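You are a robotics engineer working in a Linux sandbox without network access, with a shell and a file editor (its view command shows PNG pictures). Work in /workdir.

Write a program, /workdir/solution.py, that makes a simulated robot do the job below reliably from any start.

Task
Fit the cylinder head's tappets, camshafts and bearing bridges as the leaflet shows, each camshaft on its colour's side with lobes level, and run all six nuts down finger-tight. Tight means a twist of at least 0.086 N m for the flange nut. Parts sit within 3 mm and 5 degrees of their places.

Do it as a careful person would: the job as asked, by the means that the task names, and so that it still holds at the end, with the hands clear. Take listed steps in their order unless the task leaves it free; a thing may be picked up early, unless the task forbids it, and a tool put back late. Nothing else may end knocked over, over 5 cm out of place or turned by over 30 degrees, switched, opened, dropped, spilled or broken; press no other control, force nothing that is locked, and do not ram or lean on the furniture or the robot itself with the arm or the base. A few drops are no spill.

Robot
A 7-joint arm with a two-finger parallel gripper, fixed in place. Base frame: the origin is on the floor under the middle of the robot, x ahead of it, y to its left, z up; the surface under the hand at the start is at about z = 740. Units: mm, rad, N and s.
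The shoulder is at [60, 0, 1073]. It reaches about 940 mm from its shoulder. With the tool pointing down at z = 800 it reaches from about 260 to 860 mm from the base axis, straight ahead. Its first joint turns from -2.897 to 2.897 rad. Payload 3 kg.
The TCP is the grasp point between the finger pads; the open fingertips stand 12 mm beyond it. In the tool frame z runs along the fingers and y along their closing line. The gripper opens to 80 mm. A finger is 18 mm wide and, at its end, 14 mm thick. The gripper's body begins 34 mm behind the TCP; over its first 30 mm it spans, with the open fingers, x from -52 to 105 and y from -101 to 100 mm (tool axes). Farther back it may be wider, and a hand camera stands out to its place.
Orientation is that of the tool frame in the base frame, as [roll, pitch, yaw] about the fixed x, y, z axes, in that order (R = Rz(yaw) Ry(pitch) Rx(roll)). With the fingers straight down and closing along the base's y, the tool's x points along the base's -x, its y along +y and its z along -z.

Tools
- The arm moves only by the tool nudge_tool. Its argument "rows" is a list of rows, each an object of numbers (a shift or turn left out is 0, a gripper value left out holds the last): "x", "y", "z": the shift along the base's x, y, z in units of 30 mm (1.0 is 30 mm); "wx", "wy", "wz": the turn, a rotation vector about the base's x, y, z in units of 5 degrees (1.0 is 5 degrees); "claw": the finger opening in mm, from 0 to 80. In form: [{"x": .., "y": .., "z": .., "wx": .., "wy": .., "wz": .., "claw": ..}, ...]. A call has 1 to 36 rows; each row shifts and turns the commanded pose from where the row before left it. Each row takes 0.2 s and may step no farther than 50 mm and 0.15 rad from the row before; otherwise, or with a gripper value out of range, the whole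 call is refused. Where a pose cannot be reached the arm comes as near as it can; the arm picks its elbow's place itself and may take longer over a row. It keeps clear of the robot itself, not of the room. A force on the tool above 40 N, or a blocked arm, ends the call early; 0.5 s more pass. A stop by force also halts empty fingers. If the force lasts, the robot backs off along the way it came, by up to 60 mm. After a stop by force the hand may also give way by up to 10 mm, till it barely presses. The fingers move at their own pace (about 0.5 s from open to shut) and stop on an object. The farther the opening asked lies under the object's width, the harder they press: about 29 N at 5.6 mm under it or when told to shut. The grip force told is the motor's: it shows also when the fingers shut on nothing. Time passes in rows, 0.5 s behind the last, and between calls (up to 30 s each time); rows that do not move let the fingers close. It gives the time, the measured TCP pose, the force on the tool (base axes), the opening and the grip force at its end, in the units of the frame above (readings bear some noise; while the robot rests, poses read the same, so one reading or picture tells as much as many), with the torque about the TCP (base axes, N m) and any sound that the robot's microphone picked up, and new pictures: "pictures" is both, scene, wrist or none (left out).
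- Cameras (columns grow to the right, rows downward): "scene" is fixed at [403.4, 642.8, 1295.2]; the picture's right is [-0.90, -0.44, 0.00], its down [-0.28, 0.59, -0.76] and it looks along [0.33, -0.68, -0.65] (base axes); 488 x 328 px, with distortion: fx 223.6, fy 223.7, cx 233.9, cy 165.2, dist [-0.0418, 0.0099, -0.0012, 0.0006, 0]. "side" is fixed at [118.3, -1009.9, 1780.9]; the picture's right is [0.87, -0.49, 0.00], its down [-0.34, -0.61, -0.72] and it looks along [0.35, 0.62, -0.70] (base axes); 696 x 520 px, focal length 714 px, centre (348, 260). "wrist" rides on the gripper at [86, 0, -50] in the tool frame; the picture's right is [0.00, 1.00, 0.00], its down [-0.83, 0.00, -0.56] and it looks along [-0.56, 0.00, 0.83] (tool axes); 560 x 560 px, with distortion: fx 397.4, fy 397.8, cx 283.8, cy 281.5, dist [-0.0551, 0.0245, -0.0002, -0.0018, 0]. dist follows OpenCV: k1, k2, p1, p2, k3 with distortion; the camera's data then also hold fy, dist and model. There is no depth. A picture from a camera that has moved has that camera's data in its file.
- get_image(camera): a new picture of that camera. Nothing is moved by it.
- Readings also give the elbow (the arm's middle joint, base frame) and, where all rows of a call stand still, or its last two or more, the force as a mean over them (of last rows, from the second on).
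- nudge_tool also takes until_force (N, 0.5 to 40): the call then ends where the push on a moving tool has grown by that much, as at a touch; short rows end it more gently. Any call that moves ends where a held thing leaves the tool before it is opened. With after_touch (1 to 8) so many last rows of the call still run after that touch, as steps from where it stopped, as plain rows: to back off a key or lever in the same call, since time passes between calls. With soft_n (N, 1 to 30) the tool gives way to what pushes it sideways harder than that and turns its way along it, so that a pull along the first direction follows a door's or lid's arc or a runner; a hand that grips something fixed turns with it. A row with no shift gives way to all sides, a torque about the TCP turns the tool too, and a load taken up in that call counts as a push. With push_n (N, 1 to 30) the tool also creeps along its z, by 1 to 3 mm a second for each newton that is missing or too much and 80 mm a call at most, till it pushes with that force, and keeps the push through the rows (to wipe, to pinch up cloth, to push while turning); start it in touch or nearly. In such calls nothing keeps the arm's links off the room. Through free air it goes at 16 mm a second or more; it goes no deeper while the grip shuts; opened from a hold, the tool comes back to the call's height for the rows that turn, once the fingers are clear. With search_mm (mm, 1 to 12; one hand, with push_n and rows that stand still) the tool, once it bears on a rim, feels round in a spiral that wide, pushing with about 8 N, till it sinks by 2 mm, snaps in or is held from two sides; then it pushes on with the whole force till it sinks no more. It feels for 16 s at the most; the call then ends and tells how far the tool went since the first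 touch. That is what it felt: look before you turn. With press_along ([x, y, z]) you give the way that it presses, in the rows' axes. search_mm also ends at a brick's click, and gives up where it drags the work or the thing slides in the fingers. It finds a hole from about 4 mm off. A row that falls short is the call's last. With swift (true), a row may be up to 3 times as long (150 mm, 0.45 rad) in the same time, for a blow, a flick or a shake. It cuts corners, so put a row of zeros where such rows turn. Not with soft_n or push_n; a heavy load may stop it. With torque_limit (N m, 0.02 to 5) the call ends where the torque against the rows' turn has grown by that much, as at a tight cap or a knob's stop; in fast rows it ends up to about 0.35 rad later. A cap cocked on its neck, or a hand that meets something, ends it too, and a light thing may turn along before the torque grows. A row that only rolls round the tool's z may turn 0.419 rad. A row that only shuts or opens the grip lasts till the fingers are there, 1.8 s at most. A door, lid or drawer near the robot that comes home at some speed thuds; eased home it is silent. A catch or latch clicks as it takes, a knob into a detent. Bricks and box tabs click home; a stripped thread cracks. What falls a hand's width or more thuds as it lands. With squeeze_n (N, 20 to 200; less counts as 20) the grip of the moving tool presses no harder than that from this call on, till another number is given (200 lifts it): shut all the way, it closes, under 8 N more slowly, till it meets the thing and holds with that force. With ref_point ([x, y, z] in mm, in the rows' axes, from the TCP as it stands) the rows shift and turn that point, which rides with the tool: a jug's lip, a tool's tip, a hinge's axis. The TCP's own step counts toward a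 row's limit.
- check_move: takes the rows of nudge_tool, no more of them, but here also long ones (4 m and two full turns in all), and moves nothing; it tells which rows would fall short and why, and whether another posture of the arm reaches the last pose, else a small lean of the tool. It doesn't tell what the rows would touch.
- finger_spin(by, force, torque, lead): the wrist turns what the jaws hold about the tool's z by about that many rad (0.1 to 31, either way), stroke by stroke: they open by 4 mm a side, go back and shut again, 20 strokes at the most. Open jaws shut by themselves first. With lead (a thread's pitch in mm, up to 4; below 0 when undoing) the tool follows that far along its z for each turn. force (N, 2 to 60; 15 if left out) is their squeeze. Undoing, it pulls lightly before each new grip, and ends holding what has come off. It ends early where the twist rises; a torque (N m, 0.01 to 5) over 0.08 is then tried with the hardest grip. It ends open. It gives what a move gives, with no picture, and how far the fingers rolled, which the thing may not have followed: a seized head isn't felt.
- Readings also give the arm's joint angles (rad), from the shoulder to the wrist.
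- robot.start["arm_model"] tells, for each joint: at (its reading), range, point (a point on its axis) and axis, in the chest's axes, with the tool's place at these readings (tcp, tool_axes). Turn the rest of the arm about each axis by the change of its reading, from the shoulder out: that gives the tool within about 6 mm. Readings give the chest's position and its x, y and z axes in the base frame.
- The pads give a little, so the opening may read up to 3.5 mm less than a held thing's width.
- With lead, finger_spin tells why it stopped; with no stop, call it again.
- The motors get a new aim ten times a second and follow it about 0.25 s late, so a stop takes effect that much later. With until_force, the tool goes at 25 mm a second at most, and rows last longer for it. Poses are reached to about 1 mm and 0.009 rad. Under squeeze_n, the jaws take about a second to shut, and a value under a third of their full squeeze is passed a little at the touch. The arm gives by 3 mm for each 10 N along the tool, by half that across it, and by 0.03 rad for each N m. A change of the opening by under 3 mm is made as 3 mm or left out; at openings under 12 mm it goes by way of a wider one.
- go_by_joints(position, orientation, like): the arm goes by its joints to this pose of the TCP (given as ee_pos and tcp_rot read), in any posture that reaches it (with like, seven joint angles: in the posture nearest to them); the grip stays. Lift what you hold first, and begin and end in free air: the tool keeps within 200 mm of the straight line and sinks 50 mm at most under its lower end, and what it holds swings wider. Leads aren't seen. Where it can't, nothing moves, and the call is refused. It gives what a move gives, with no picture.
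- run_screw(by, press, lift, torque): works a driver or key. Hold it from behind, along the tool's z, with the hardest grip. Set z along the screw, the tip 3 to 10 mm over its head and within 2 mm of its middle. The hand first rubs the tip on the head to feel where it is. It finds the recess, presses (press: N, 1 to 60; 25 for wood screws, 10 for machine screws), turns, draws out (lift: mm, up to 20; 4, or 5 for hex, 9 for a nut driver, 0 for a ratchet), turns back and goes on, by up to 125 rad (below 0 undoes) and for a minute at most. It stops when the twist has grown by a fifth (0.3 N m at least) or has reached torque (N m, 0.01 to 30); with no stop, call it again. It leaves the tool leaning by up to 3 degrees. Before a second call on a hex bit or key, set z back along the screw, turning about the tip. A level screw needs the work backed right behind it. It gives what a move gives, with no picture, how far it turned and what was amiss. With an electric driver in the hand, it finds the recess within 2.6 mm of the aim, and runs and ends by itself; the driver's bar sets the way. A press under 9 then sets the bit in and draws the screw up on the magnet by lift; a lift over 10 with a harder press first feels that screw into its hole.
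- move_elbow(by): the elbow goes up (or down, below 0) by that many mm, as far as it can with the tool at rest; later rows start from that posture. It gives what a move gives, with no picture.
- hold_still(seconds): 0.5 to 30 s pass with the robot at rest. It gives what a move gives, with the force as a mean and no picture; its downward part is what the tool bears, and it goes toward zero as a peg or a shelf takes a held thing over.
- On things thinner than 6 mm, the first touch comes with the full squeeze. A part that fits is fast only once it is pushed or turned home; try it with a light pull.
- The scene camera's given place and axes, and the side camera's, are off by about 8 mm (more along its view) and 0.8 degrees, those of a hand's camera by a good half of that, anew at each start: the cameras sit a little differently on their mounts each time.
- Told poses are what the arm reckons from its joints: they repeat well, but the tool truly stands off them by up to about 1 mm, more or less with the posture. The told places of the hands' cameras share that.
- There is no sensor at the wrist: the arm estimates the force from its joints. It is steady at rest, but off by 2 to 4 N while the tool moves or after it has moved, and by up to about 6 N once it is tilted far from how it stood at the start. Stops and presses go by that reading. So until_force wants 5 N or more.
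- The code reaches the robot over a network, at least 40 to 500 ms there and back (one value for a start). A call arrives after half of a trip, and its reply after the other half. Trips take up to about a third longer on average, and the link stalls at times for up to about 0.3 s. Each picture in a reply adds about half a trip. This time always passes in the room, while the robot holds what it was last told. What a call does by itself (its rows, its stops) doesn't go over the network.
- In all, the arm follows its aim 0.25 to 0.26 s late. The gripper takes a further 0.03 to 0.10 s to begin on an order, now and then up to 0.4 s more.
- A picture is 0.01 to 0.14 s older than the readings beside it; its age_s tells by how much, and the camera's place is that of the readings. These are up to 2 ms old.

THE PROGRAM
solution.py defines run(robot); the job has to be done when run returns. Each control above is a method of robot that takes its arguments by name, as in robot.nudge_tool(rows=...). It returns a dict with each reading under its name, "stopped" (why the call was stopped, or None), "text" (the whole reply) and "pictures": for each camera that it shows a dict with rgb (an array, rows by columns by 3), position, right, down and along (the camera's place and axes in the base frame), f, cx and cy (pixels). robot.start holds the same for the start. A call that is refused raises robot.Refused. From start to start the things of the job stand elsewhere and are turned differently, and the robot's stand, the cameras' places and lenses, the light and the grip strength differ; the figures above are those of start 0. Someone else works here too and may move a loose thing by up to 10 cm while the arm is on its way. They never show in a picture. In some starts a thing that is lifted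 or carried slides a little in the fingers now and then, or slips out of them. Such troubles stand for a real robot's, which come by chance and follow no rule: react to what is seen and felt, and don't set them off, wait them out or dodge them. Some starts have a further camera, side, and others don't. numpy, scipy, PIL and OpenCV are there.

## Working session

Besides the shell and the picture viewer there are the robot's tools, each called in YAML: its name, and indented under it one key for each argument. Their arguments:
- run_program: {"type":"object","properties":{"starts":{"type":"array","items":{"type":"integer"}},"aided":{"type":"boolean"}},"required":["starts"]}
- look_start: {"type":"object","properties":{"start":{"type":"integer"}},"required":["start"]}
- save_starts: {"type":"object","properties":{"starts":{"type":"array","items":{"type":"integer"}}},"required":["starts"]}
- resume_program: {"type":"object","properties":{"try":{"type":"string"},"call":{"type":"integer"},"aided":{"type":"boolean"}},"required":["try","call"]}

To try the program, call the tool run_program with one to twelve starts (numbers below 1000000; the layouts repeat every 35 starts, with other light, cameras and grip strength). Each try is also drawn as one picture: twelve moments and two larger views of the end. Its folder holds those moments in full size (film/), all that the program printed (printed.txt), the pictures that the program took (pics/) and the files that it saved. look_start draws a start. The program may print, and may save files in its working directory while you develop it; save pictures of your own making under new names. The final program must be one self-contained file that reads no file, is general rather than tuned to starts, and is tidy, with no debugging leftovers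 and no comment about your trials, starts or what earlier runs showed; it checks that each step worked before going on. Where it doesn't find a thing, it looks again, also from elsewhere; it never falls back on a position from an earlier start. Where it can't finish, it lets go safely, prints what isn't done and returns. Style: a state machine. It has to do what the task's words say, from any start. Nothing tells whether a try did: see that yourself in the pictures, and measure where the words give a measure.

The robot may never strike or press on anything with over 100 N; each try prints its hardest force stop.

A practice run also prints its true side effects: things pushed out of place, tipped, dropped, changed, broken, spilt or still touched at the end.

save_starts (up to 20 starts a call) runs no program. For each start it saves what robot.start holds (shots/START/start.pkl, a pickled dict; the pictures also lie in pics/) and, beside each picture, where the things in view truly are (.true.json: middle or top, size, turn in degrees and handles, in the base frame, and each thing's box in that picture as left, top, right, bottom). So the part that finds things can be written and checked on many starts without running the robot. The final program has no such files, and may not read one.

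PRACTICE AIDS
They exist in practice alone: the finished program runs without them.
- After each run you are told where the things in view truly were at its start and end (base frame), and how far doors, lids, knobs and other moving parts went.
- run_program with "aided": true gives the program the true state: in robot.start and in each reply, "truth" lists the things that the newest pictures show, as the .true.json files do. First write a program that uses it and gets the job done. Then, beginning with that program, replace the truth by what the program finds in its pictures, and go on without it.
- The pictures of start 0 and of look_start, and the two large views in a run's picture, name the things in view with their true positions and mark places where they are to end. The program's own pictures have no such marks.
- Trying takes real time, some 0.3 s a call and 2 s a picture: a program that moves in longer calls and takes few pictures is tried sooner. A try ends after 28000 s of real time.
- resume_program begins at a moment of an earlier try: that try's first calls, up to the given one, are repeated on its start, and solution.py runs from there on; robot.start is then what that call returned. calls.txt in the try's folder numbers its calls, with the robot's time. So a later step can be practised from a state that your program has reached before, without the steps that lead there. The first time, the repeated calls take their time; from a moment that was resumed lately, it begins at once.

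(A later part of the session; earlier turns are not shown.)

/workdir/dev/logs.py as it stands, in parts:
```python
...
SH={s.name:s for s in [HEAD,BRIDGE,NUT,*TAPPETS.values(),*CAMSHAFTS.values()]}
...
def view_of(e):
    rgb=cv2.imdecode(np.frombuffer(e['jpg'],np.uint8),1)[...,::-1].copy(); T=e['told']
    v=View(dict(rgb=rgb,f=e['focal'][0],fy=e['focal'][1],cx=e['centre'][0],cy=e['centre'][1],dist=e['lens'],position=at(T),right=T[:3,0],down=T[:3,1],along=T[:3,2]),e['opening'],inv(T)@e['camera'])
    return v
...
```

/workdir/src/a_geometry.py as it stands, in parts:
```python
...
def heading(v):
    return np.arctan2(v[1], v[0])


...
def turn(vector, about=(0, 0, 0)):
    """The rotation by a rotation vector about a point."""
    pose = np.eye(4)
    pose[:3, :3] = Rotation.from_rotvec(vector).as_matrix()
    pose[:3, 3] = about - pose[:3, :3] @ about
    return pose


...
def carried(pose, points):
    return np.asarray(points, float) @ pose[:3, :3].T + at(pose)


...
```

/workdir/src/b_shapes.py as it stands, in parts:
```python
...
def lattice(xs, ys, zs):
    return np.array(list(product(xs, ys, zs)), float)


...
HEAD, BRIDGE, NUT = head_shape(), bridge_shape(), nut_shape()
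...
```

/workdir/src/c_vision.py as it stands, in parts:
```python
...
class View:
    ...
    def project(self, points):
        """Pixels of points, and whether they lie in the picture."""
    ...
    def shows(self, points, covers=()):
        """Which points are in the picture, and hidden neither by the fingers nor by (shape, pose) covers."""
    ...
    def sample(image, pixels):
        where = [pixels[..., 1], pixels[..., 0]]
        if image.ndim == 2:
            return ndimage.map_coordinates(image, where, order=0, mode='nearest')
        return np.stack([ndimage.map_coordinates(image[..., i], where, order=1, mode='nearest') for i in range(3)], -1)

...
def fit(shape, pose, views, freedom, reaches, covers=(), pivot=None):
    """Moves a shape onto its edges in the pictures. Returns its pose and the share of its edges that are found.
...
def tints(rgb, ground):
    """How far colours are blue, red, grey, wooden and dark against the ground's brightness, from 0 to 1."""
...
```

```bash
cd /workdir && cat src/f_bench.py
```

```text
# ---------------------------------------------------------------- what is known of the bench, and planning on it

HOME = 2.4, 3.5    # a part within so many mm and degrees of its seat counts as being in it


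class Bench:
    """The head, the parts and the other things as they were last seen."""

    FRONT = -175    # how far in front of the head's middle parts may be put

    def __init__(self, arm, head):
        self.arm, self.head = arm, head
        self.seats = leaflet_seats()
        self.loose, self.others, self.racks = [], [], {}
        self.shunned = []    # tool poses at which something has gone wrong
        self.missed = []     # (kind, place) where a part wasn't seen or gripped as expected

    @property
    def level(self):
        return at(self.head)[2] - 100

    def over_top(self, points):
        """Which points are over the stretch of the bench on which parts may lie."""
        x, y, _ = carried(inv(self.head), points).T
        return (np.abs(x) < 600) & (y > -236) & (y < 330)

    def wanted(self, kind):
        return sum(seat.kind is kind and not seat.filled for seat in self.seats)

    def next_seats(self):
        """The empty seats of the first step of the leaflet that isn't done."""
        empty = [seat for seat in self.seats if not seat.filled]
        return [seat for seat in empty if seat.step == empty[0].step]

    def misses(self, part):
        return sum(kind is part.kind and norm(place - at(part.pose)) < 10 for kind, place in self.missed)

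    def likeliest(self, parts):
        return sorted((part for part in parts if self.misses(part) < 5),
                      key=lambda part: 0.25 * self.misses(part) - part.score)

    def candidates(self, kind):
        return self.likeliest(part for part in self.loose if part.kind is kind)[:self.wanted(kind)]

    def lacks(self, kind):
        return len(self.candidates(kind)) < self.wanted(kind)

    def fitted(self, but=None):
        """The head with what is in it, as (shape, pose) pairs."""
        return [(HEAD, self.head)] + [(seat.kind.shape, self.head @ seat.pose)
                                      for seat in self.seats if seat.filled and seat is not but]

    def way_out(self, body):
        """The shortest level shift that brings a part's points out from under the head and the sprockets."""
        roof = Terrain(bodies_of(self.fitted()))
        ways = carried(shift(*-at(self.head)) @ self.head, [X, -X, Y, -Y])
        steps = (length * way for length in range(0, 50, 5) for way in ways if body[:, 2].min() < TABLE + 20)
        return next((step for step in steps if roof.height(body + step, 2).max() < TABLE + 20), 0 * Z)

    def terrain(self, but=None, near=None):
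        placed = self.fitted() + [(part.kind.shape, part.pose) for part in self.loose if part is not but]
        if near is not None:
            placed[1:] = [(shape, pose) for shape, pose in placed[1:] if norm(at(pose) - near) < shape.radius + 280]
        racks = [body for pose in self.racks.values() for body in corners_of(RACK, pose)]
        return Terrain(self.others + racks + bodies_of(placed))

    def update(self, views, centre, half):
        """Replaces what was known of the loose parts in a square by what the pictures show there."""
        blinds = [carried(self.head, HEAD_BULK)]
        found, gone = [], []
        fixed = Terrain([body for body in self.others if body[:, 2].max() > self.level + 60] + blinds)
        for kind in (kind for kind in KINDS if views and self.wanted(kind)):
            plan = Plan(views, (*centre[:2], self.level + kind.rest + kind.face), half, kind.step, blinds)
            gone += [part for part in self.loose if part.kind is kind and not part.fallen
                     and plan.covers(at(part.pose), kind.shape.radius / 2)]
            for score, pose in plan.seek(kind.shape, shift(z=self.level + kind.rest), kind.yaws, self.wanted(kind) + 4):
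                if score > kind.score and self.over_top(at(pose)) and fixed.height(at(pose)) < self.level + 5:
                    found.append(Part(kind, pose, score))
        gone = [part for part in gone
                if not any(new.kind is part.kind and norm(at(new.pose) - at(part.pose)) < 13 for new in found)]
        self.loose = [part for part in self.loose if part not in gone]
        for part in sorted(found, key=lambda part: -part.score - part.kind.shape.radius / 60):
            if not any(overlap(part, other) for other in self.loose):
                self.loose.append(part)
        self.refine(views, [part for part in self.loose if part in found])
        for kind in CAMSHAFT_KINDS.values():
            for part in self.candidates(kind):
                self.racks.setdefault(kind, part.pose)

    def refine(self, views, parts):
        for part in parts:
            kind = part.kind
            part.pose[2, 3] = self.level + kind.rest
            part.pose = fit(kind.shape, part.pose, views, (3, 3, 0, 0, 0, kind.slew), (4, 3, 2, 2), self.fitted())[0]

    def places(self, kind, centre, half, step):
        """The points in a square on which a fallen part, or a mark of a long one, may rest."""
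        grid = np.mgrid[-half:half:step, -half:half:step, 0:1].reshape(3, -1).T + centre
        terrain = self.terrain()
        grid = grid[self.over_top(grid) & (Terrain(self.others).height(grid) < TABLE + 1)]
        if not kind.long:
            layers = [(grid, terrain.height(grid, berth)) for berth in (0, 8)]
        else:
            layers = [(grid[z < terrain.height(grid, 100) + 20], z) for z in np.arange(TABLE, TABLE + 190, 7)]
        places = np.unique(np.concatenate([np.c_[cells[:, :2], z + 0 * cells[:, 2]] for cells, z in layers]), axis=0)
        for shape, pose in self.fitted() + [(part.kind.shape, part.pose) for part in self.loose]:
            if shape.radius < 30:
                places = places[norm(places - at(pose), axis=1) > shape.radius]
            elif shape is kind.shape:
                places = places[norm(places[:, None] - carried(pose, kind.marks), axis=2).min(1) > 25]
        return places

    def strays(self, kind, views, centre, half, lead=None):
        """Seeks a part that isn't where it is thought to be, and may lie in any way. Returns the likeliest few.

        `lead` is a pose that has been seen from afar, and that the pictures now show from close by.
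        """
        if not views:
            return []
        fine = lead is not None
        step = kind.step * (0.6 if fine and not kind.long else 1)
        covers = self.fitted()
        found = best_first(sweep(kind.stances, self.places(kind, centre, half, 1.4 * step), views, step, covers))
        if kind.long:
            found = paired(kind, found)
        found += [(1 if fine else 0.6, shift(z=height) @ self.head @ seat.pose)
                  for seat in self.seats for height in np.arange(0, kind.entry, 4)
                  if seat.kind is kind and not seat.filled and norm((at(self.head @ seat.pose) - centre)[:2]) < half]
        found += [(0.8, lead)] * fine
        parts = []
        for score, pose in found:
            freedom = (3, 3, 3, 0.2, 0.03, 0.03) if kind.long else (2, 2, 2, 0.1, 0.1, 0.1)
            pose, quality = fit(kind.shape, pose, views, freedom, (6, 4, 3, 2, 2), covers)
            parts.append(Part(kind, pose, 2 * quality + score, fallen=True))
        known = [part.pose for part in self.loose if part.kind is kind]
        known += [pose for shape, pose in covers if shape is kind.shape]
        distinct = []
        for part in self.likeliest(parts):
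            if all(norm(at(part.pose) - at(pose)) > 12 for pose in known):
                known.append(part.pose)
                distinct.append(part)
        return [part for part in distinct[:6] if part.score > 1.2]

    def adopt(self, part):
        """Takes note of a part that has been measured: either it has gone home in a seat, or it is loose."""
        kind = part.kind
        for seat in self.seats:
            off = inv(self.head @ seat.pose) @ part.pose
            if seat.kind is kind and not seat.filled and kind.is_in(shift(z=-at(off)[2]) @ off, 3.5, 10):
                part.seat = seat
                seat.filled = kind is not NUT_KIND and kind.is_in(off, *HOME)
        settled = kind.settled(part.pose, self.level)
        moved = carried(settled, kind.shape.corners) - carried(part.pose, kind.shape.corners)
        if alike(part.pose, settled, 2.5, 8 * DEG) and norm(moved, axis=1).max() < 6:
            part.pose, part.fallen = settled, settled[2, 2] < 0.9
        if not (part.seat and part.seat.filled):
            self.loose.append(part)

    def effort(self, tool, terrain, opening):
        """What speaks against a tool pose: the arm's strain and the nearness of things. Infinite if it won't do."""
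        strain = self.arm.strain(tool)
        if strain == np.inf or self.arm.stretch(shift(z=50) @ tool) < self.arm.SHORTEST - 26:
            return np.inf
        points = self.arm.bulk(tool, hand_points(opening))
        fines = ((0, np.inf), (2, 4), (4, 2), (6, 1), (10, 0.4))
        strain += 3 * sum(alike(tool, other, 25, 12 * DEG) for other in self.shunned)
        return strain + next((fine for berth, fine in fines if terrain.headroom(points, berth) < 0.5), 0)

    def holds(self, kind, pose, grasp, terrain, opening):
        """The (effort, tool pose) pairs of a grasp on a part, one for each of its like poses that will do."""
        turns = heading(pose[2]) + np.arange(0, 360, 15) * DEG if grasp.slack else kind.turns
        tools = [pose @ turn(angle * Z) @ grasp.tool for angle in turns]
        level = min(abs(tool[2, 1]) for tool in tools) + 0.15
        holds = [(self.effort(tool, terrain, opening), tool) for tool in tools
                 if tool[2, 2] < -np.cos(56 * DEG) and abs(tool[2, 1]) < level]
        return [hold for hold in holds if hold[0] < np.inf]

    def easiest(self, holds, near):
        twist = self.arm.twist(near)
        return min(((effort + 0.2 * abs(self.arm.twist(tool) - twist), tool) for effort, tool in holds),
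                   key=lambda hold: hold[0], default=(np.inf, None))

    def pick(self, part, grasp, terrain):
        holds = self.holds(part.kind, part.pose, grasp, terrain, part.kind.to_take(grasp))
        effort, tool = self.easiest(holds, self.arm.aim)
        if part.fallen and tool is not None:
            effort += 0.3 * lean_cost(np.arccos(min(1, -tool[2, 2])) / DEG)
        return effort + grasp.cost + 0.5 * (self.misses(part) + (not part.measured)), tool

    def direct_move(self, parts, seats):
        """The easiest move that brings one of the parts straight to one of the seats, or None."""
        round_head = self.terrain(near=at(self.head))

        @cache
        def placings(seat, grasp):
            raised = shift(z=seat.kind.drop) @ self.head @ seat.pose
            return self.holds(seat.kind, raised, grasp, round_head, seat.kind.to_leave(grasp))

        best, least = None, np.inf
        for part in parts:
            terrain = self.terrain(but=part, near=at(part.pose))
            use = 'roll' if part.seat and part.kind.rolls_in_seat and not part.fallen else 'fit'
            for grasp in part.kind.grasps:
                if grasp.use != use or grasp.cost >= least:
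                    continue
                cost, pick = self.pick(part, grasp, terrain)
                for order, seat in enumerate(seats):
                    if seat.kind is part.kind and part.seat in (None, seat) and cost < least:
                        effort, place = self.easiest(placings(seat, grasp), pick)
                        total = cost + 0.5 * effort + 0.3 * order
                        if total < least:
                            best, least = Move(total, part, grasp, pick, shift(z=-seat.kind.drop) @ place, seat), total
        return best

    def easy_at(self, kind, pose, terrain, tilt=0):
        """Whether a part at a pose can well be taken upright or, if it is tilted, be turned nearer to upright."""
        righting = (grasp for grasp in kind.grasps + kind.rescues if tilt - 100 < grasp.tilt <= max(0, tilt - 16))
        return any(effort < 1.5 for grasp in (righting if tilt else kind.grasps[:1])
                   for effort, _ in self.holds(kind, pose, grasp, terrain, kind.to_take(grasp)))

    def clear(self, body, terrain, berth):
        """Whether a part's points are over a free stretch of the bench."""
        return (terrain.height(body, berth).max() < TABLE + 1
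                and carried(inv(self.head), body)[:, 1].min() > self.FRONT - 45)

    def set_aside(self, part, grasp, pick, terrain):
        """The tool's pose that puts a part down at the nearest clear and easy place, or None."""
        kind = part.kind
        rest = shift(z=kind.rest) if grasp.rest is None else grasp.rest
        spots = carried(self.head, lattice(range(-385, 386, 35), range(self.FRONT + 35, 106, 35), [-100]))
        for _, place in self.missed:
            spots = spots[norm(spots - place, axis=1) > 30]
        for spot in spots[np.argsort(norm(spots - at(part.pose), axis=1))]:
            poses = [flat(*spot, yaw * DEG) @ rest for yaw in range(0, 360, 30)]
            for pose in sorted(poses, key=lambda pose: abs(self.arm.twist(pose @ grasp.tool) - self.arm.twist(pick))):
                left = kind.settled(pose, self.level) if grasp.slack else pose
                if (self.clear(carried(pose, kind.shape.skin), terrain, 30 if part.fallen else 14)
                        and self.effort(pose @ grasp.tool, terrain, kind.to_leave(grasp)) < 1.5
                        and self.easy_at(kind, left, terrain, grasp.tilt)):
                    return pose @ grasp.tool
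        return None

    def slid(self, part, grasp, pick, terrain):
        """The tool's pose that drags or pushes a part along the bench till it can be taken by its middle, or None."""
        kind = part.kind
        outwards = unit((at(pick) - at(part.pose)) * [1, 1, 0])
        body = carried(part.pose, kind.shape.skin)
        drags = product((0, 0.35, -0.35, 0.7, -0.7), (0, 25, -25, 50, -50, 80, -80, 110, -110))
        for veer, slant in [(0, 180)] if grasp.use == 'push' else drags:
            way = carried(turn(slant * DEG * Z), outwards)
            for length in range(10, 170, 10):
                step = shift(*way * length) @ turn(veer * length * DEG * Z, at(pick))
                if (terrain.height(carried(step, body)).max() > TABLE + 1
                        or at(inv(self.head) @ step @ part.pose)[1] < self.FRONT
                        or self.effort(step @ pick, terrain, kind.to_leave(grasp)) == np.inf):
                    break
                if self.easy_at(kind, step @ part.pose, terrain):
                    return step @ pick
        return None

    def toppled(self, part, grasp, pick, terrain):
        """The tool's pose that has drawn a lying bridge over by its upper edge, or None if there is no room."""
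        way = 26 * unit(pick[:3, 2] * (-1, -1, 0))
        body = carried(part.pose, part.kind.shape.skin)
        if (terrain.height(np.r_[body, body + way], 2).max() > TABLE + 1
                or carried(inv(self.head), at(part.pose) + way)[1] < self.FRONT
                or self.effort(shift(*way - 14 * Z) @ pick, terrain, 0) == np.inf):
            return None
        return shift(*way) @ pick

    def wipe(self, part, terrain):
        """The easiest move that draws a small part from the head with the shut fingertips on its top, or None."""
        def remoteness(point):
            return (np.abs(carried(inv(self.head), point)[:2]) - (109, 88)).max()

        body = carried(part.pose, part.kind.shape.skin)
        top = np.r_[at(part.pose)[:2], body[:, 2].max() + 1]
        moves = []
        for yaw, pitch, beyond in product(range(0, 360, 15), (58, 48, -30), (0.4, 0.2, 0)):
            lean = hand(heading(self.head[:, 0]) + yaw * DEG, pitch * DEG)
            way = unit(lean[:3, 2] * (-1, -1, 0))
            pick = shift(*top - beyond * part.kind.width / 2 * way) @ lean @ shift(np.copysign(9.5, pitch), 0, -12)
            place, gain = shift(*45 * way) @ pick, remoteness(top + 45 * way) - remoteness(top)
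            if gain > 20 and terrain.height(body + 25 * way).max() < min(TABLE + 20, body[:, 2].min() + 3):
                cost = 30 - 4 * beyond - gain / 15 + self.effort(pick, terrain, 0) + self.effort(place, terrain, 0)
                moves.append(Move(cost, part, Grasp(inv(part.pose) @ pick, cost, 'wipe'), pick, place))
        return min((move for move in moves if move.cost < np.inf), key=lambda move: move.cost, default=None)

    def move_aside(self, part):
        """The easiest move that brings a part to where it can be taken upright, or nearer to that; else None."""
        kind, terrain = part.kind, self.terrain(but=part)
        if not (part.fallen or part.seat) and (kind.rolls_in_seat or self.easy_at(kind, part.pose, terrain)):
            return None
        grasps = kind.rescues if kind.rolls_in_seat else kind.grasps + (kind.rescues if part.fallen else [])
        picks = sorted(((*self.pick(part, grasp, terrain), grasp) for grasp in grasps), key=lambda pick: pick[0])
        for cost, pick, grasp in picks[:12]:
            if cost < np.inf:
                ending = {'drag': self.slid, 'push': self.slid, 'tip': self.toppled}.get(grasp.use, self.set_aside)
                place = ending(part, grasp, pick, terrain)
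                if place is not None:
                    return Move(cost + 5, part, grasp, pick, place)
        return None if kind.long else self.wipe(part, terrain)

    def rescue(self):
        """A move that takes a bridge off the studs, or from where the sprockets are going to overhang it; or None."""
        shafts = [(seat.kind.shape, self.head @ seat.pose) for seat in self.seats if seat.kind.rolls_in_seat]
        later = Terrain(bodies_of(self.fitted() + shafts))
        grasps = [grasp for grasp in BRIDGE_KIND.grasps if grasp.use == 'fit']
        for part in self.candidates(BRIDGE_KIND):
            if part.seat or all(self.pick(part, grasp, later)[0] > 6 for grasp in grasps):
                if move := self.move_aside(part):
                    return move
        return None

    def move_for(self, parts, seats):
        moves = [self.direct_move(parts, seats)]
        if moves[0] is None or moves[0].cost > 7:
            moves += [self.move_aside(part) for part in parts if part.seat is None]
        return min(filter(None, moves), key=lambda move: move.cost, default=None)

    def best_move(self, seats):
        """The easiest move that fills one of the seats, or else prepares for that; None if there is none."""
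        parts = [part for kind in dict.fromkeys(seat.kind for seat in seats) for part in self.candidates(kind)]
        return ((self.rescue() if seats[0].kind.rolls_in_seat else None)
                or self.move_for([part for part in parts if part.fallen], seats)
                or self.move_for([part for part in parts if not part.fallen], seats))

    def viewpoints(self, target, distance, pitches, twist, lowest, aside):
        """Tool poses from which the hand camera sees a target, best first: near the given twist and first pitch."""
        terrain, options = self.terrain(), []
        for yaw in np.arange(0, 360, 15) * DEG:
            for (order, pitch), farther in product(enumerate(pitches), (0, 70, 140) if distance < 300 else (0,)):
                camera = hand(yaw, pitch * DEG) @ MOUNT
                eye = target + aside * camera[:3, 0] - (distance + farther) * unit(camera[:3, 2] - 0.07 * camera[:3, 1])
                tool = shift(*(eye - at(camera))) @ hand(yaw, pitch * DEG)
                points = self.arm.bulk(tool, hand_points(80))
                if terrain.headroom(points, 14) > 15 and points[:, 2].min() > lowest:
                    cost = (self.arm.strain(tool) + 0.5 * order + 0.8 * abs(self.arm.twist(tool) - twist)
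                            + farther / 200 + 3 * (not terrain.in_sight(target, eye)))
                    options.append((cost, len(options), tool))
        return [tool for cost, _, tool in sorted(options) if cost < np.inf]


def bodies_of(placed):
    """The corners of all the solids of (shape, pose) pairs."""
    return [body for shape, pose in placed for body in corners_of(shape.solids, pose)]


def overlap(part, other):
    """Whether two parts would take the same place."""
    def within(a, b):
        below = carried(inv(b.pose), (at(a.pose) - 100 * Z)[None])
        return b.kind.shape.hides(below, carried(inv(b.pose), at(a.pose) + 200 * Z), 5)[0]

    return within(part, other) or within(other, part)


def paired(kind, marks):
    """The (score, pose) pairs of a long part that go with the best pairs among the (score, pose) pairs of its marks."""
    span, pairs = norm(kind.marks[1] - kind.marks[0]), []
    for (one, first), (other, second) in product(marks, marks):
        way = at(second) - at(first)
        along = unit(way * [1, 1, 0])
        if abs(norm(way) - span) < 9 and min(abs(along @ first[:3, 1]), abs(along @ second[:3, 1])) > 0.9:
            pairs.append(((one + other) / 2, at(first), at(second)))
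    best, count = [], max(4, 12 // len(kind.rolls))
    for score, *ends in best_first(pairs):
        if len(best) < count and all(norm(np.subtract(ends, others)) > 15 for _, *others in best):
            best.append((score, *ends))
    return [(score, pose) for score, *ends in best for pose in kind.through(*ends)]
```

```bash
cd /workdir && head -c 29000 src/g_job.py
```

```text
# ---------------------------------------------------------------- the job

class State(Enum):
    FIND_HEAD = auto()
    CALIBRATE = auto()
    SURVEY = auto()
    CHOOSE = auto()
    APPROACH = auto()
    GRASP = auto()
    SLIDE = auto()
    WIPE = auto()
    CARRY = auto()
    SET_DOWN = auto()
    ALIGN = auto()
    INSERT = auto()
    FASTEN = auto()
    UNDO = auto()
    LEVEL = auto()
    VERIFY = auto()
    INSPECT = auto()
    PUT_BACK = auto()
    LOOK_AGAIN = auto()
    SEARCH = auto()
    EXAMINE = auto()
    WITHDRAW = auto()
    DONE = auto()


ABOVE_ALL = TABLE + 305    # the hand stays higher than this until it has seen what stands on the bench
TORQUE = 0.14              # N m, to which the nuts are run down
THREAD, RUN = 1.25, 7.5    # the studs' pitch, and how far a nut goes down on them
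SURVEYED = ((300, 80), (260, -130), (100, 270), (-120, 270), (-260, 110), (-320, -100))


class Job:
    """The state machine. Each state has a method of its name, which returns the next state."""

    def __init__(self, robot):
        self.robot, self.arm = robot, Arm(robot)
        self.correction = np.eye(4)
        self.bench = self.move = None
        self.head_views = []
        self.step = None                     # of the leaflet
        self.leads = []                      # where a fallen part may lie
        self.searches = self.setbacks = 0    # since a part was last fitted

    def run(self):
        state = State.FIND_HEAD
        while state is not State.DONE:
            note('==', state.name)  #dev
            try:
                state = getattr(self, state.name.lower())()
            except self.robot.Refused as refusal:
                print(f'The robot refused a call: {refusal}')
                self.arm.aim = self.arm.measured()
                state = State.DONE if state is State.WITHDRAW else State.WITHDRAW

    # ------------------------------------------------------------ seeing and moving

    def look(self):
        return View(self.robot.get_image(camera='wrist')['pictures']['wrist'], self.arm.opening, self.correction)

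    def holds(self):
        return self.arm.reply['gripper_force'] > 5 and self.arm.opening > 9

    def travel(self, goal, opening=None, then=()):
        """Takes the hand, and what it holds, to a pose from which it can go on through the poses `then`."""
        arm, terrain = self.arm, self.bench.terrain()
        points = hand_points(round(max(arm.opening, opening or 0)))
        if self.holds():
            points = np.r_[points, carried(self.move.held, self.move.part.kind.shape.skin)]
        arm.unfold(terrain, points)
        if (arm.skewed() or arm.flipped()) and not self.holds():
            arm.square_up(terrain, points)
            note('squared', arm.reply['joint angles'])  #dev
        way = arm.route(goal, terrain, points)
        if way is None or not arm.reaches(way + list(then)):
            note('no way', way is None, at(goal), np.array(attitude(goal)) / DEG, arm.stretch(goal), arm.twist(goal), arm.reply['joint angles'])  #dev
            return False
        if len(way) > 1 and terrain.headroom(arm.bulk(goal, points), 6) < 0:    # it ends close beside something
            return arm.follow(way[:-1], claw=opening) and arm.feel(goal, 10, 5, 0) < 3
        return arm.follow(way, claw=opening)

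    def look_at(self, target, distance, pitches, twist=None, lowest=0.0, aside=0.0):
        """A list with one picture of a target, or an empty one if the arm can't get there."""
        twist = self.arm.twist(self.arm.aim) if twist is None else twist * DEG
        for tool in self.bench.viewpoints(target, distance, pitches, twist, lowest, aside)[:12:2]:
            if self.travel(tool, 80):
                return [self.look()]
        return []

    def look_round(self, target, distance, pitches, lowest):
        """Pictures of a target from three sides."""
        nearest = np.copysign(115, self.arm.twist(self.arm.aim))
        return [view for twist in (nearest, 0, -nearest)
                for view in self.look_at(target, distance, pitches, twist, lowest)]

    def measure_held(self, view):
        """Finds how the part sits in the fingers, if the picture shows that well."""
        move, kind = self.move, self.move.part.kind
        starts = twists(x=(0, -3, 3), z=(0, -3, 3, 7), pitch=(0, -7, 7, -14, 14) if kind.long else (0,))
        pose, quality = best_fit(kind.shape, view.tool @ move.held, [view], kind.sway, starts, (), view.tool, 0.012)
        note('held', kind.name, f'q{quality:.2f}', six(inv(view.tool) @ pose @ move.grasp.tool), 'w', self.arm.opening)  #dev
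        keep('held', view, [(kind.shape, pose)], prior=view.tool @ move.held)  #dev
        if quality > kind.sure and not move.grasp.slack:
            move.held = inv(view.tool) @ pose

    def head_in(self, view, covers):
        """The head's pose as a picture shows it. This takes out the arm's error in its present posture."""
        head = self.bench.head
        pose, quality = fit(HEAD, head, [view], (1, 1, 0.7, 0, 0, 0.002), CLOSING_IN, covers + self.bench.fitted()[1:])
        note('head', f'q{quality:.2f}', six(inv(head) @ pose))  #dev
        return pose if quality > 0.3 and alike(pose, head, 3.5, 0.02) else head

    def seen_in(self, seat):
        """Looks at a seat. Returns the pose of what is in it relative to the seat, or None if that doesn't show."""
        bench, kind, view = self.bench, seat.kind, self.look()
        seated = self.head_in(view, [(kind.shape, bench.head @ seat.pose)]) @ seat.pose
        starts = twists(z=(0, 3, 6), roll=(0, -8, 8, -16, 16) if kind.rolls_in_seat else (0,),
                        yaw=(0, -20, 20) if kind is NUT_KIND else (0,))
        pose, quality = best_fit(kind.shape, seated, [view], kind.rattle, starts, bench.fitted(but=seat))
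        note('verify', kind.name, f'q{quality:.2f}', six(inv(seated) @ pose), tilts())  #dev
        keep('verify', view, [(kind.shape, pose)], prior=seated)  #dev
        return inv(seated) @ pose if quality > kind.sure else None

    def gap(self):
        """How high the tool is over where it has the part in its place."""
        return at(self.arm.measured())[2] - at(self.move.place)[2]

    def let_go(self):
        """Opens the fingers and draws them off along their faces, so that they don't hook the part."""
        move, arm, kind = self.move, self.arm, self.move.part.kind
        arm.grip(kind.to_leave(move.grasp))
        across = arm.aim[:3, 1]
        off = shift(*20 * unit(Z - across[2] * across)) @ arm.aim
        arm.follow([off, shift(z=kind.peek) @ arm.aim], 15)

    def lost(self):
        """The part is no longer in the fingers, and it isn't known how it lies."""
        part = self.move.part
        part.pose, part.fallen = self.arm.aim @ self.move.held, True
        self.step = None
        note('LOST', part.kind.name, at(inv(self.bench.head) @ part.pose))  #dev
        return State.LOOK_AGAIN

    def missed(self):
        """The part wasn't seen or gripped as expected."""
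        part = self.move.part
        part.fallen |= self.bench.misses(part) > 0
        self.bench.missed.append((part.kind, at(part.pose)))
        note('MISSED', part.kind.name, at(inv(self.bench.head) @ part.pose))  #dev
        return State.LOOK_AGAIN

    # ------------------------------------------------------------ finding the things

    def find_head(self):
        def sighting(view, centre=(200, 0, DECK), half=750, step=4):
            found = Plan([view], centre, half, step).seek(HEAD, shift(z=DECK), np.arange(0, 360, 6) * DEG, 1)
            return found[0] if found else (0, shift(500, 0, DECK))

        def guesses():
            views = [View(picture, self.arm.opening if camera == 'wrist' else None)
                     for camera, picture in self.robot.start['pictures'].items()]
            yield from best_first(map(sighting, views))
            for bearing in (0, 45, 90, -45, -90):
                ahead = carried(turn(bearing * DEG * Z), (560, 0, DECK))
                yield from map(sighting, self.look_at(ahead, 450, (26, 18, 10), 0, ABOVE_ALL))

        for score, guess in guesses():
            self.bench = Bench(self.arm, guess)
            for view in self.look_at(at(guess), 380, (30, 22, 14), -120, ABOVE_ALL) if score > 0.4 else ():
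                note('guess', score, at(guess))  #dev
                score, self.bench.head = sighting(view, at(guess), 260, 3)
                note('seen', score, at(self.bench.head))  #dev
                if score > 0.6:
                    return State.CALIBRATE
        print('The cylinder head was not found.')
        return State.WITHDRAW

    def calibrate(self):
        head = self.bench.head
        for twist, aside, pitches in ((-130, 95, (30, 22, 14)), (-70, -95, (14, 22, 30)), (0, 0, (34, 26, 18)),
                                      (70, 95, (14, 22, 30)), (130, -95, (30, 22, 14))):
            self.head_views += self.look_at(at(head), 325, pitches, twist, ABOVE_ALL, aside)
        if len(self.head_views) < 3:
            return State.WITHDRAW
        self.bench.head, self.correction = calibrate(reconcile(head, self.head_views), [], self.head_views, CLOSING_IN)
        note('cal', six(self.bench.head), six(self.correction))  #dev
        return State.SURVEY

    def survey(self):
        bench = self.bench
        views = [view for x, y in SURVEYED
                 for view in self.look_at(carried(bench.head, (x, y, -90)), 430, (32, 24, 16, 8), None, ABOVE_ALL)]
        bench.others = corners_of(other_things(self.head_views + views, bench.head), bench.head)
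        bench.update(views, at(bench.head), 540)
        marks = [(kind.shape, part.pose) for kind in TAPPET_KINDS.values() for part in bench.candidates(kind)]
        bench.head, self.correction = calibrate(bench.head, marks, self.head_views + views, (6, *CLOSING_IN, 2, 1.5))
        note('cal', six(bench.head), six(self.correction))  #dev
        bench.refine(views, bench.loose)
        for view in self.head_views: keep('cal', view, [(HEAD, bench.head)])  #dev
        for view in views: keep('survey', view, [(p.kind.shape, p.pose) for p in bench.loose], head=bench.head, others=bench.others)  #dev
        inventory(bench)  #dev
        return State.CHOOSE

    # ------------------------------------------------------------ taking a part

    def choose(self):
        seats = self.bench.next_seats()
        if not seats or seats[0].step != self.step:
            return State.INSPECT
        seats = [seat for seat in seats if seat.failures < 6]
        if not seats or self.setbacks > 14:
            return State.WITHDRAW
        self.move = self.bench.best_move(seats)
        if self.move is None:
            return State.SEARCH if self.searches < 3 else State.WITHDRAW
        m = self.move; note('move', m.part.kind.name, at(inv(self.bench.head) @ m.part.pose), m.grasp.use, f'c{m.cost:.1f}', np.array(attitude(m.pick)) / DEG, '->', at(m.seat.pose) if m.seat else f'aside {m.grasp.tilt} {at(inv(self.bench.head) @ m.goal)}', np.array(attitude(inv(self.bench.head) @ m.place)) / DEG)  #dev
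        return State.APPROACH

    def approach(self):
        move, bench = self.move, self.bench
        part, kind = move.part, move.part.kind
        if not self.travel(shift(z=kind.peek) @ move.pick, kind.to_take(move.grasp), [move.pick]):
            bench.shunned.append(move.pick)
            self.setbacks += 0.5
            return State.LOOK_AGAIN if self.arm.reply['stopped'] else State.CHOOSE
        if move.grasp.use == 'wipe':
            return State.WIPE
        view = self.look()
        starts = twists(x=(0, -3, 3), y=(0, -3, 3), yaw=(0, 20, -20) if kind is NUT_KIND and not part.fallen else (0,))
        if part.fallen:
            pivot, freedom = shift(*at(part.pose)), (2, 2, 0.5, 0.01, 0.01, 0.03)
        else:
            pivot, freedom = part.pose, (3, 3, 0.7 * (not part.measured), 0.04 * kind.rolls_in_seat, 0, kind.slew)
        pose, quality = best_fit(kind.shape, part.pose, [view], freedom, starts, bench.fitted(), pivot)
        note('peek', f'q{quality:.2f}', six(inv(part.pose) @ pose))  #dev
        keep('peek', view, [(kind.shape, pose)], prior=part.pose)  #dev
        if quality < kind.sure * (0.6 if part.fallen else 1):
            edges = carried(part.pose, kind.shape.curves[:, 0])
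            hidden = view.shows(edges, bench.fitted()).sum() < 0.4 * view.shows(edges).sum()
            return State.GRASP if hidden else self.missed()
        as_planned = part.measured or alike(pose, part.pose, 3, 4 * DEG)
        move.pick = pose @ inv(part.pose) @ move.pick
        part.pose, part.measured = pose, True
        return State.GRASP if as_planned else State.CHOOSE

    def grasp(self):
        move, arm = self.move, self.arm
        part, kind = move.part, move.part.kind
        over = shift(z=kind.peek) @ move.pick
        arm.follow([over])
        short = arm.feel(move.pick, 8, 5, 2.5)
        note('down', short, six(inv(move.pick) @ arm.measured()))  #dev
        if short < 2.5:
            arm.settle(move.pick)
            note('settled', six(inv(move.pick) @ arm.measured()))  #dev
            if move.grasp.shut:
                return State.SLIDE if move.grasp.use == 'push' else State.WIPE
            arm.grip(0)
            note('grip', arm.opening, arm.reply['gripper_force'])  #dev
            if self.holds() and abs(arm.opening - kind.width - move.grasp.bulge) < 2.5 + move.grasp.slack:
                self.bench.loose.remove(part)
                move.held = shift(*at(inv(arm.measured()) @ move.pick) * (1, 0, 1)) @ move.held
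                if kind is NUT_KIND and part.seat:
                    return State.FASTEN
                return {'drag': State.SLIDE, 'roll': State.LEVEL}.get(move.grasp.use, State.CARRY)
            arm.grip(kind.to_take(move.grasp))
        arm.follow([over], 15)
        self.bench.shunned.append(move.pick)
        return self.missed()

    def slide(self):
        move, arm = self.move, self.arm
        arm.feel(move.place, 12, 5, 10)
        move.part.pose = arm.aim @ move.held
        if move.grasp.use == 'push':
            arm.follow([shift(*4 * unit(at(move.pick) - at(move.place))) @ arm.aim])
        self.let_go()
        return State.LOOK_AGAIN

    def wipe(self):
        """Bears on a part with the fingertips and draws them along: a small part follows, and a bridge tips over."""
        move, arm = self.move, self.arm
        force, stride = (10, 2) if move.grasp.use == 'tip' else (7, 4)
        if arm.feel(move.pick, 8, 5, 4) < 4:
            arm.feel(shift(z=-8) @ move.pick, force - 2, 1, 8)
            note('pressed', at(arm.measured()) - at(move.pick), arm.reply['force'])  #dev
            arm.follow([move.place @ inv(move.pick) @ arm.aim], stride, push_n=force, press_along=[0, 0, -1])
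            note('wiped', at(arm.measured()) - at(move.place), arm.reply['force'])  #dev
        self.bench.shunned.append(move.pick)
        move.part.pose, move.part.fallen = move.goal, True
        arm.rise(move.part.kind.peek, 15)
        return State.LOOK_AGAIN

    def carry(self):
        move, arm, kind = self.move, self.arm, self.move.part.kind
        out = self.bench.way_out(carried(arm.aim @ move.held, kind.shape.skin))
        if out.any():
            note('draw out', out)  #dev
            arm.feel(shift(*out + 5 * Z) @ arm.aim, 10, 5, 50)
        arm.rise(kind.peek - 15, 10)
        if not self.holds():
            return self.lost()
        self.measure_held(self.look())
        goal = move.goal @ inv(move.held)
        arrived = self.travel(shift(z=kind.entry + 7 if move.seat else 20) @ goal, then=[goal])
        if not self.holds():
            return self.lost()
        if not arrived:
            self.bench.shunned.append(move.place)
            return State.PUT_BACK
        return State.ALIGN if move.seat else State.SET_DOWN

    def set_down(self):
        move, arm, part = self.move, self.arm, self.move.part
        self.measure_held(self.look())
        place = move.goal @ inv(move.held)
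        arm.follow([shift(z=20) @ place], 15)
        if self.holds():
            arm.feel(shift(z=-2) @ place, 6, 2, 5)
        note('set down', six(inv(place) @ arm.measured()), arm.reply['force'])  #dev
        if not self.holds():
            return self.lost()
        self.let_go()
        self.setbacks += 1
        part.pose, part.measured = move.goal, False
        if part.fallen:
            self.leads = [part]
            return State.EXAMINE
        self.bench.loose.append(part)
        return State.CHOOSE

    # ------------------------------------------------------------ fitting it

    def align(self):
        move, arm, kind = self.move, self.arm, self.move.part.kind
        for _ in range(4):
            view = self.look()
            self.measure_held(view)
            head = self.head_in(view, [(kind.shape, view.tool @ move.held)])
            move.place = head @ inv(self.bench.head) @ move.goal @ inv(move.held)
            wanted = shift(z=kind.entry + 7) @ move.place
            error = wanted @ inv(view.tool)
            aside = norm((carried(error, at(view.tool @ move.held)) - at(view.tool @ move.held))[:2])
            note('align', six(inv(view.tool) @ wanted), aside)  #dev
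            keep('align', view, [(HEAD, head), (kind.shape, view.tool @ move.held)], head=self.bench.head)  #dev
            move.bias = arm.aim @ inv(view.tool)
            if aside < 0.6 and norm(turn_of(error)) < 0.012:
                break
            arm.follow([move.bias @ wanted], 10)
            if not self.holds():
                return self.lost()
        return State.INSERT

    def insert(self):
        move, arm, kind = self.move, self.arm, self.move.part.kind
        arm.feel(shift(z=kind.drop or -2) @ move.bias @ move.place, kind.push, 2, 4.5)
        note('insert', 'gap', self.gap(), six(inv(move.place) @ arm.measured()), arm.reply['force'])  #dev
        if self.gap() > kind.lodged and self.holds():
            arm.press(8, search_mm=3)
            note('search', 'gap', self.gap(), six(inv(move.place) @ arm.measured()), arm.reply['stopped'])  #dev
        if self.gap() > kind.lodged and self.holds():
            keep('stuck', self.look(), [])  #dev
            move.seat.failures += 1
            arm.follow([shift(z=kind.entry + 7) @ move.place], 10)
            if not self.holds():
                return self.lost()
            return State.ALIGN if move.seat.failures % 3 else State.PUT_BACK
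        if kind is NUT_KIND:
            return State.FASTEN if self.holds() else self.lost()
        self.let_go()
        return State.VERIFY

    def fasten(self):
        move, arm, height = self.move, self.arm, RUN
        move.place, move.held = move.place @ move.held @ move.grasp.tool, inv(move.grasp.tool)
        if move.part.seat:    # it was found on its stud
            height = np.clip(at(move.part.pose)[2] - at(move.goal)[2], 0, RUN)
            move.place, move.part.seat = shift(z=-height) @ move.pick, None
        arm.grip(NUT_KIND.to_leave(move.grasp))
        for _ in range(6):
            over_stud = shift(*at(move.place) + height * Z) @ hand(attitude(arm.aim)[0])
            arm.follow([over_stud], 5)
            arm.settle(over_stud)
            rolled = arm.spin(by=31, force=20, torque=TORQUE, lead=THREAD)
            height = max(0, height - rolled * THREAD / (2 * np.pi))
            note('spin', f'rolled {rolled:.1f} left {height:.1f} gap', self.gap(), six(inv(move.place) @ arm.measured())[:18], arm.reply['stopped'])  #dev
            if 'twist' in (arm.reply['stopped'] or ''):
                if height > 3.5:
                    break
                arm.rise(NUT_KIND.peek, 15)
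                return State.VERIFY
        return State.UNDO

    def undo(self):
        """Takes off a nut that has jammed before it was down, or that doesn't get tight."""
        move, arm = self.move, self.arm
        move.seat.failures += 1
        for _ in range(3):
            arm.spin(by=-31, force=20, lead=-THREAD)
            note('undo', arm.reply['fingers rolled'], 'gap', self.gap(), arm.opening, arm.reply['gripper_force'], arm.reply['stopped'])  #dev
            if self.holds():
                move.goal = flat(*at(move.goal), heading((arm.aim @ move.held)[:, 0]))
                arm.rise(NUT_KIND.entry, 10)
                break
        return State.ALIGN if self.holds() else self.lost()

    def level(self):
        """Rolls a camshaft in its seat till its lobes are level."""
        move, arm = self.move, self.arm
        self.measure_held(self.look())
        shaft = arm.measured() @ move.held
        roll = turn_of(inv(move.goal) @ shaft)[0]
        note('level', roll / DEG, tilts())  #dev
        arm.follow([turn(-roll * move.goal[:3, 0], at(shaft)) @ arm.aim])
        self.let_go()
        return State.VERIFY

    def verify(self):
        seat = self.move.seat
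        off = self.seen_in(seat)
        if off is None or not seat.kind.is_in(off, *HOME):
            seat.failures += 1
            return self.lost()
        seat.filled = True
        self.searches = self.setbacks = 0
        return State.CHOOSE

    def inspect(self):
        """Checks the camshafts after each step of the leaflet and after a mishap, as either may disturb them."""
        bench = self.bench
        bridged = bench.wanted(BRIDGE_KIND) < len(WALLS)
        for seat in bench.seats:
            kind, seated = seat.kind, bench.head @ seat.pose
            over = (shift(z=kind.peek) @ seated @ grasp.tool for grasp in kind.grasps if grasp.use == 'roll')
            if seat.filled and any(self.travel(tool, kind.width + kind.play) for tool in over):
                off = self.seen_in(seat)
                if (off is None or not kind.is_in(off, *HOME)) and not bridged and seat.failures < 4:
                    seat.filled, seat.failures = False, seat.failures + 1
                    self.leads, self.step = [Part(kind, seated, fallen=True)], None
                    return State.EXAMINE
                if off is not None and abs(turn_of(off)[0]) > (2.7 + 0.4 * seat.failures) * DEG:
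                    seat.filled, seat.failures = False, seat.failures + 1
                    bench.loose.append(Part(kind, seated @ off, score=3, seat=seat))
        seats = bench.next_seats()
        if seats and seats[0].step > LAST_STEP:  #dev
            return State.WITHDRAW  #dev
        if not seats:
            return State.WITHDRAW
        self.step = seats[0].step
        return State.CHOOSE

    # ------------------------------------------------------------ when a part isn't where it should be

    def put_back(self):
        move, part = self.move, self.move.part
        move.seat, move.goal, part.fallen = None, move.pick @ inv(move.grasp.tool), True
        if not self.travel(shift(z=20) @ move.goal @ inv(move.held)):
            now = self.arm.aim @ move.held
            move.goal = shift(z=-self.bench.terrain().headroom(carried(now, part.kind.shape.skin), 0)) @ now
        return State.SET_DOWN if self.holds() else self.lost()

    def look_again(self):
        bench, part, kind = self.bench, self.move.part, self.move.part.kind
        self.setbacks += 1
        spot = np.r_[at(part.pose)[:2], bench.level + 15]
        lowest = DECK + 60 + kind.shape.radius
        if part.fallen:
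            self.arm.grip(max(self.arm.opening, kind.width + 6))
            self.arm.rise(max(0.0, lowest + 20 - at(self.arm.aim)[2]), 20)
        views = self.look_round(spot, 300 + 1.3 * kind.shape.radius, (24, 16, 32, 8), lowest)
        known = bench.loose = [other for other in bench.loose if other is not part]
        bench.update(views, spot, 260)
        if part.fallen:    # what has newly turned up of its kind may lie in any way
            bench.loose = [new for new in bench.loose
                           if new.kind is not kind or any(norm(at(new.pose) - at(old.pose)) < 8 for old in known)]
        self.leads = [part] if part.fallen and bench.misses(part) else []
        if part.fallen or bench.lacks(kind):
            self.leads += bench.strays(kind, views, spot, 220)
        for view in views: keep('again', view, [(p.kind.shape, p.pose) for p in bench.loose + self.leads[:1]], **snapshot(self, kind, spot))  #dev
        inventory(bench, self.leads)  #dev
        return State.EXAMINE if part.fallen or self.leads else State.CHOOSE

    def search(self):
        bench = self.bench
        self.searches += 1
        twist = 100 * np.cos(2 * self.searches)
        spots = carried(bench.head, [(x, 0.8 * y, -90) for x, y in SURVEYED + ((0, -170), (0, 0))])
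        views = [view for spot in spots for view in self.look_at(spot, 430, (16, 24, 8, 32), twist, ABOVE_ALL)]
        bench.update(views, at(bench.head), 540)
        kinds = dict.fromkeys(seat.kind for seat in bench.next_seats())
        self.leads = [lead for kind in kinds if bench.lacks(kind)
                      for lead in bench.strays(kind, views, at(bench.head), 480)]
        for view in views: keep('search', view, [(p.kind.shape, p.pose) for p in bench.loose + self.leads[:1]], **snapshot(self, list(kinds)[0], at(bench.head)))  #dev
        inventory(bench, self.leads)  #dev
        return State.EXAMINE

    def examine(self):
        if not self.leads:
            return State.CHOOSE if self.searches else State.SEARCH
        bench, lead = self.bench, self.leads.pop(0)
        kind, radius = lead.kind, lead.kind.shape.radius
        bench.loose.append(lead)
        lowest = DECK + 60 + radius / 2 if kind.long else 0
        views = self.look_round(at(lead.pose), 150 + 1.1 * radius, (4, 14, 24, 34), lowest)
        bench.loose.remove(lead)
        found = bench.strays(kind, views, at(lead.pose), 25 + radius, lead.pose)
        note('examined', ' | '.join(f's{p.score:.2f} {at(inv(bench.head) @ p.pose)} t{np.arccos(p.pose[2, 2]) / DEG:.0f}' for p in found))  #dev
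        for view in views: keep('examine', view, [(p.kind.shape, p.pose) for p in found[:1]], **snapshot(self, kind, at(lead.pose)))  #dev
        if not found or found[0].score < kind.certain - 0.1 * self.searches:
            bench.missed.append((kind, at(lead.pose)))
            return State.EXAMINE
        bench.adopt(found[0])
        return State.CHOOSE

    # ------------------------------------------------------------ the end

    def withdraw(self):
        arm = self.arm
        if self.holds():
            arm.feel(shift(z=TABLE - at(arm.aim)[2]) @ arm.aim, 8, 5, 0)
            self.let_go()
        arm.rise(max(0.0, ABOVE_ALL + 30 - at(arm.aim)[2]))
        for seat in self.bench.seats:
            if not seat.filled:
                print(f'Not done: the {seat.kind.name} at {at(seat.pose)[:2]} mm from the middle of the head.')
        return State.DONE


def run(robot):
    watch(robot)  #dev
    Job(robot).run()
```

```bash
cd /workdir && cat dev/t_flip.py; echo ------; cat dev/t_flip2.py; echo -----; cat dev/logs.py; echo ----; cat dev/fin.py; ls -la /tmp/flip.pkl
```

```text
from logs import *
import glob
H,TR=pickle.load(open('dev/lay.pkl','rb'))
data=[]
for f in sorted(glob.glob('runs/*/log.pkl')):
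    run=f.split('/')[1]
    if int(run[:3])<8: continue
    try: E=entries(run)
    except Exception: continue
    E=[e for e in E if isinstance(e,dict) and 'tag' in e and 'jpg' in e]
    S=[e for e in E if e['tag']=='survey']
    if not S or 'head' not in S[0]: continue
    head=S[0]['head']; cams=[(n,p) for n,p in S[0]['items'] if 'camshaft' in n and at(inv(head)@p)[0]>200 and abs(at(inv(head)@p)[1]-70)<120]
    peeks=[e for e in E if e['tag']=='peek' and 'camshaft' in e['items'][0][0] and abs(at(e['items'][0][1])[2]-781.7)<4]
    data.append((run,S,cams,peeks))
pickle.dump(data,open('/tmp/flip.pkl','wb'))
print(len(data), sum(len(d[3]) for d in data))
for run,S,cams,peeks in data:
    for n,p in cams:
        y=heading((inv(S[0]['head'])@p)[:,0])/DEG
        if abs(y)>40: print(run,n,round(y))
------
from logs import *
data=pickle.load(open('/tmp/flip.pkl','rb'))
ims=[]
for run,S,cams,peeks in data[::11][:4]:
    n,p=cams[0]
    for e in S[:2]:
        v=view_of(e); ims.append(crop(v,[],carried(p,(-115,0,0)),45,220,draw=False))
for run,S,cams,peeks in [d for d in data if d[3]][::9][:4]:
    ims.append(cv2.resize(overlay(view_of(peeks[0]),[]),(220,220),interpolation=cv2.INTER_AREA))
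mont(ims,4)
-----
from core import *
SH={s.name:s for s in [HEAD,BRIDGE,NUT,*TAPPETS.values(),*CAMSHAFTS.values()]}
def entries(run):
    out=[]
    with open(f'runs/{run}/log.pkl','rb') as f:
        while True:
            try: out.append(pickle.load(f))
            except EOFError: return out
def view_of(e):
    rgb=cv2.imdecode(np.frombuffer(e['jpg'],np.uint8),1)[...,::-1].copy(); T=e['told']
    v=View(dict(rgb=rgb,f=e['focal'][0],fy=e['focal'][1],cx=e['centre'][0],cy=e['centre'][1],dist=e['lens'],position=at(T),right=T[:3,0],down=T[:3,1],along=T[:3,2]),e['opening'],inv(T)@e['camera'])
    return v
def items_of(e): return [(SH[n],p) for n,p in e['items']]
----
from core import *
import glob
def pictures(run):
    calls={int(l.split()[0]):float(l.split()[1]) for l in open(f'runs/{run}/calls.txt') if l.split()[0].isdigit()}
    ts=[t for l in open(f'runs/{run}/calls.txt') if 'get_image' in l for t in [float(l.split()[1])]]
    fs=[f for f in sorted(glob.glob(f'runs/{run}/pics/*wrist.json')) if not f.endswith('000_wrist.json')]
    out=[]
    for t,f in zip(ts,fs):
        p=json.load(open(f)); p['file']=f[:-4]+'png'; p['t']=t; out.append(p)
    assert len(ts)==len(fs),(len(ts),len(fs))
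    return out
def view_of(p,opening=80,corr=np.eye(4)):
    p=dict(p); p['rgb']=cv2.imread(p['file'])[...,::-1].copy(); return View(p,opening,corr)
class R: pass
def surveyed(run):
    P=pictures(run); s=int(run.split('start')[1])
    r=R(); r.start=pickle.load(open(f'shots/{s}/start.pkl','rb')); arm=Arm(r)
    v=view_of(P[0]); H=pickle.load(open('dev/lay.pkl','rb'))[0][s%35]
    head=Plan([v],at(H),260,3).seek(HEAD,shift(z=DECK),np.arange(0,360,6)*DEG,1)[0][1]
    hv=[view_of(p) for p in P[1:6]]; b=Bench(arm,head)
    b.head,corr=calibrate(reconcile(head,hv),[],hv,CLOSING_IN)
    views=[view_of(p,80,corr) for p in P[6:12]]
    b.others=corners_of(other_things(hv+views,b.head),b.head); b.update(views,at(b.head),540)
    marks=[(k.shape,p.pose) for k in TAPPET_KINDS.values() for p in b.candidates(k)]
    b.head,corr=calibrate(b.head,marks,hv+views,(6,*CLOSING_IN,2,1.5)); b.refine(views,b.loose)
    return b,corr,P,views
def have(b):
    for k in KINDS: print(k.name,' '.join(f'{at(inv(b.head)@p.pose)[:2].round()}{p.score:.2f}' for p in b.loose if p.kind is k))
-rw-r--r-- 1 agent agent 96706429 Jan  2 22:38 /tmp/flip.pkl
```

View /workdir/pics/a.png

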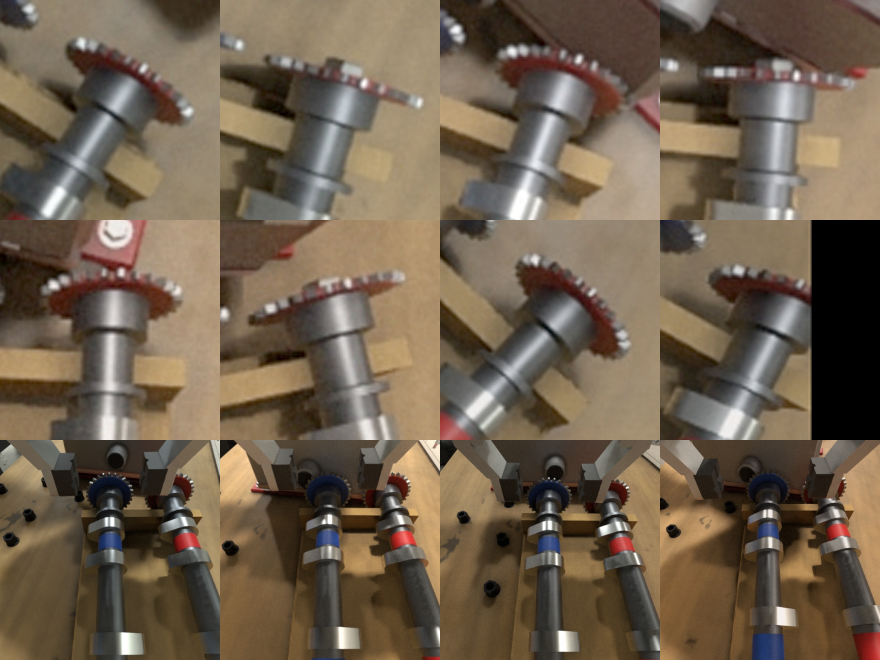

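```bash
cd /workdir && cat > dev/t_flip3.py <<'EOF'
from logs import *
data=pickle.load(open('/tmp/flip.pkl','rb'))
rows=[]
FL=turn(np.pi*Z)
for run,S,cams,peeks in data:
    head=S[0]['head']; views=[view_of(e) for e in S]
    for n,p in cams:
        if abs(heading((inv(head)@p)[:,0]))>np.pi/2: p=p@FL
        sh=SH[n]; r=[]
        for q in (p,p@FL):
            pose,ql=fit(sh,q,views,(3,3,0,0,0,0.02),(4,3,2,2),[(HEAD,head)])
            pts=carried(pose,lattice((-115,-119,-123),(-8,0,8),[15]))
            g=[]
            for v in views:
                s=v.shows(pts,[(HEAD,head)])
                if s.any(): g+=list(tints(v.sample(v.rgb.astype(np.float32),v.project(pts[s])[0]),100)['grey'])
            r+=[ql,np.mean(g) if g else -1]
        rows.append(r)
        if r[0]-r[2]<0.05 or r[1]-r[3]<0.4: print(run,n,np.round(r,2))
rows=np.array(rows); d=rows[:,0]-rows[:,2]; g=rows[:,1]-rows[:,3]
print(len(rows),'dq',np.percentile(d,[0,2,10,50]).round(3),'dg',np.percentile(g,[0,2,10,50]).round(2))
EOF
python3 dev/t_flip3.py
```

```text
010_start49 blue camshaft [0.26 0.77 0.23 0.  ]
010_start49 red camshaft [0.24 0.68 0.23 0.03]
010_start65 red camshaft [0.16 0.3  0.13 0.01]
010_start65 blue camshaft [0.15 0.28 0.13 0.07]
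013_start322 red camshaft [0.45 0.97 0.42 0.  ]
014_start381 red camshaft [0.49 0.93 0.48 0.  ]
016_start142 blue camshaft [0.56 1.   0.53 0.09]
017_start409 red camshaft [0.63 1.   0.58 0.16]
023_start427 red camshaft [0.63 0.92 0.59 0.  ]
032_start25 red camshaft [0.44 0.98 0.42 0.  ]
032_start25 blue camshaft [0.46 0.98 0.44 0.  ]
032_start33 blue camshaft [0.47 1.   0.42 0.  ]
162 dq [0.01 0.02 0.06 0.09] dg [0.21 0.52 0.77 0.94]
```

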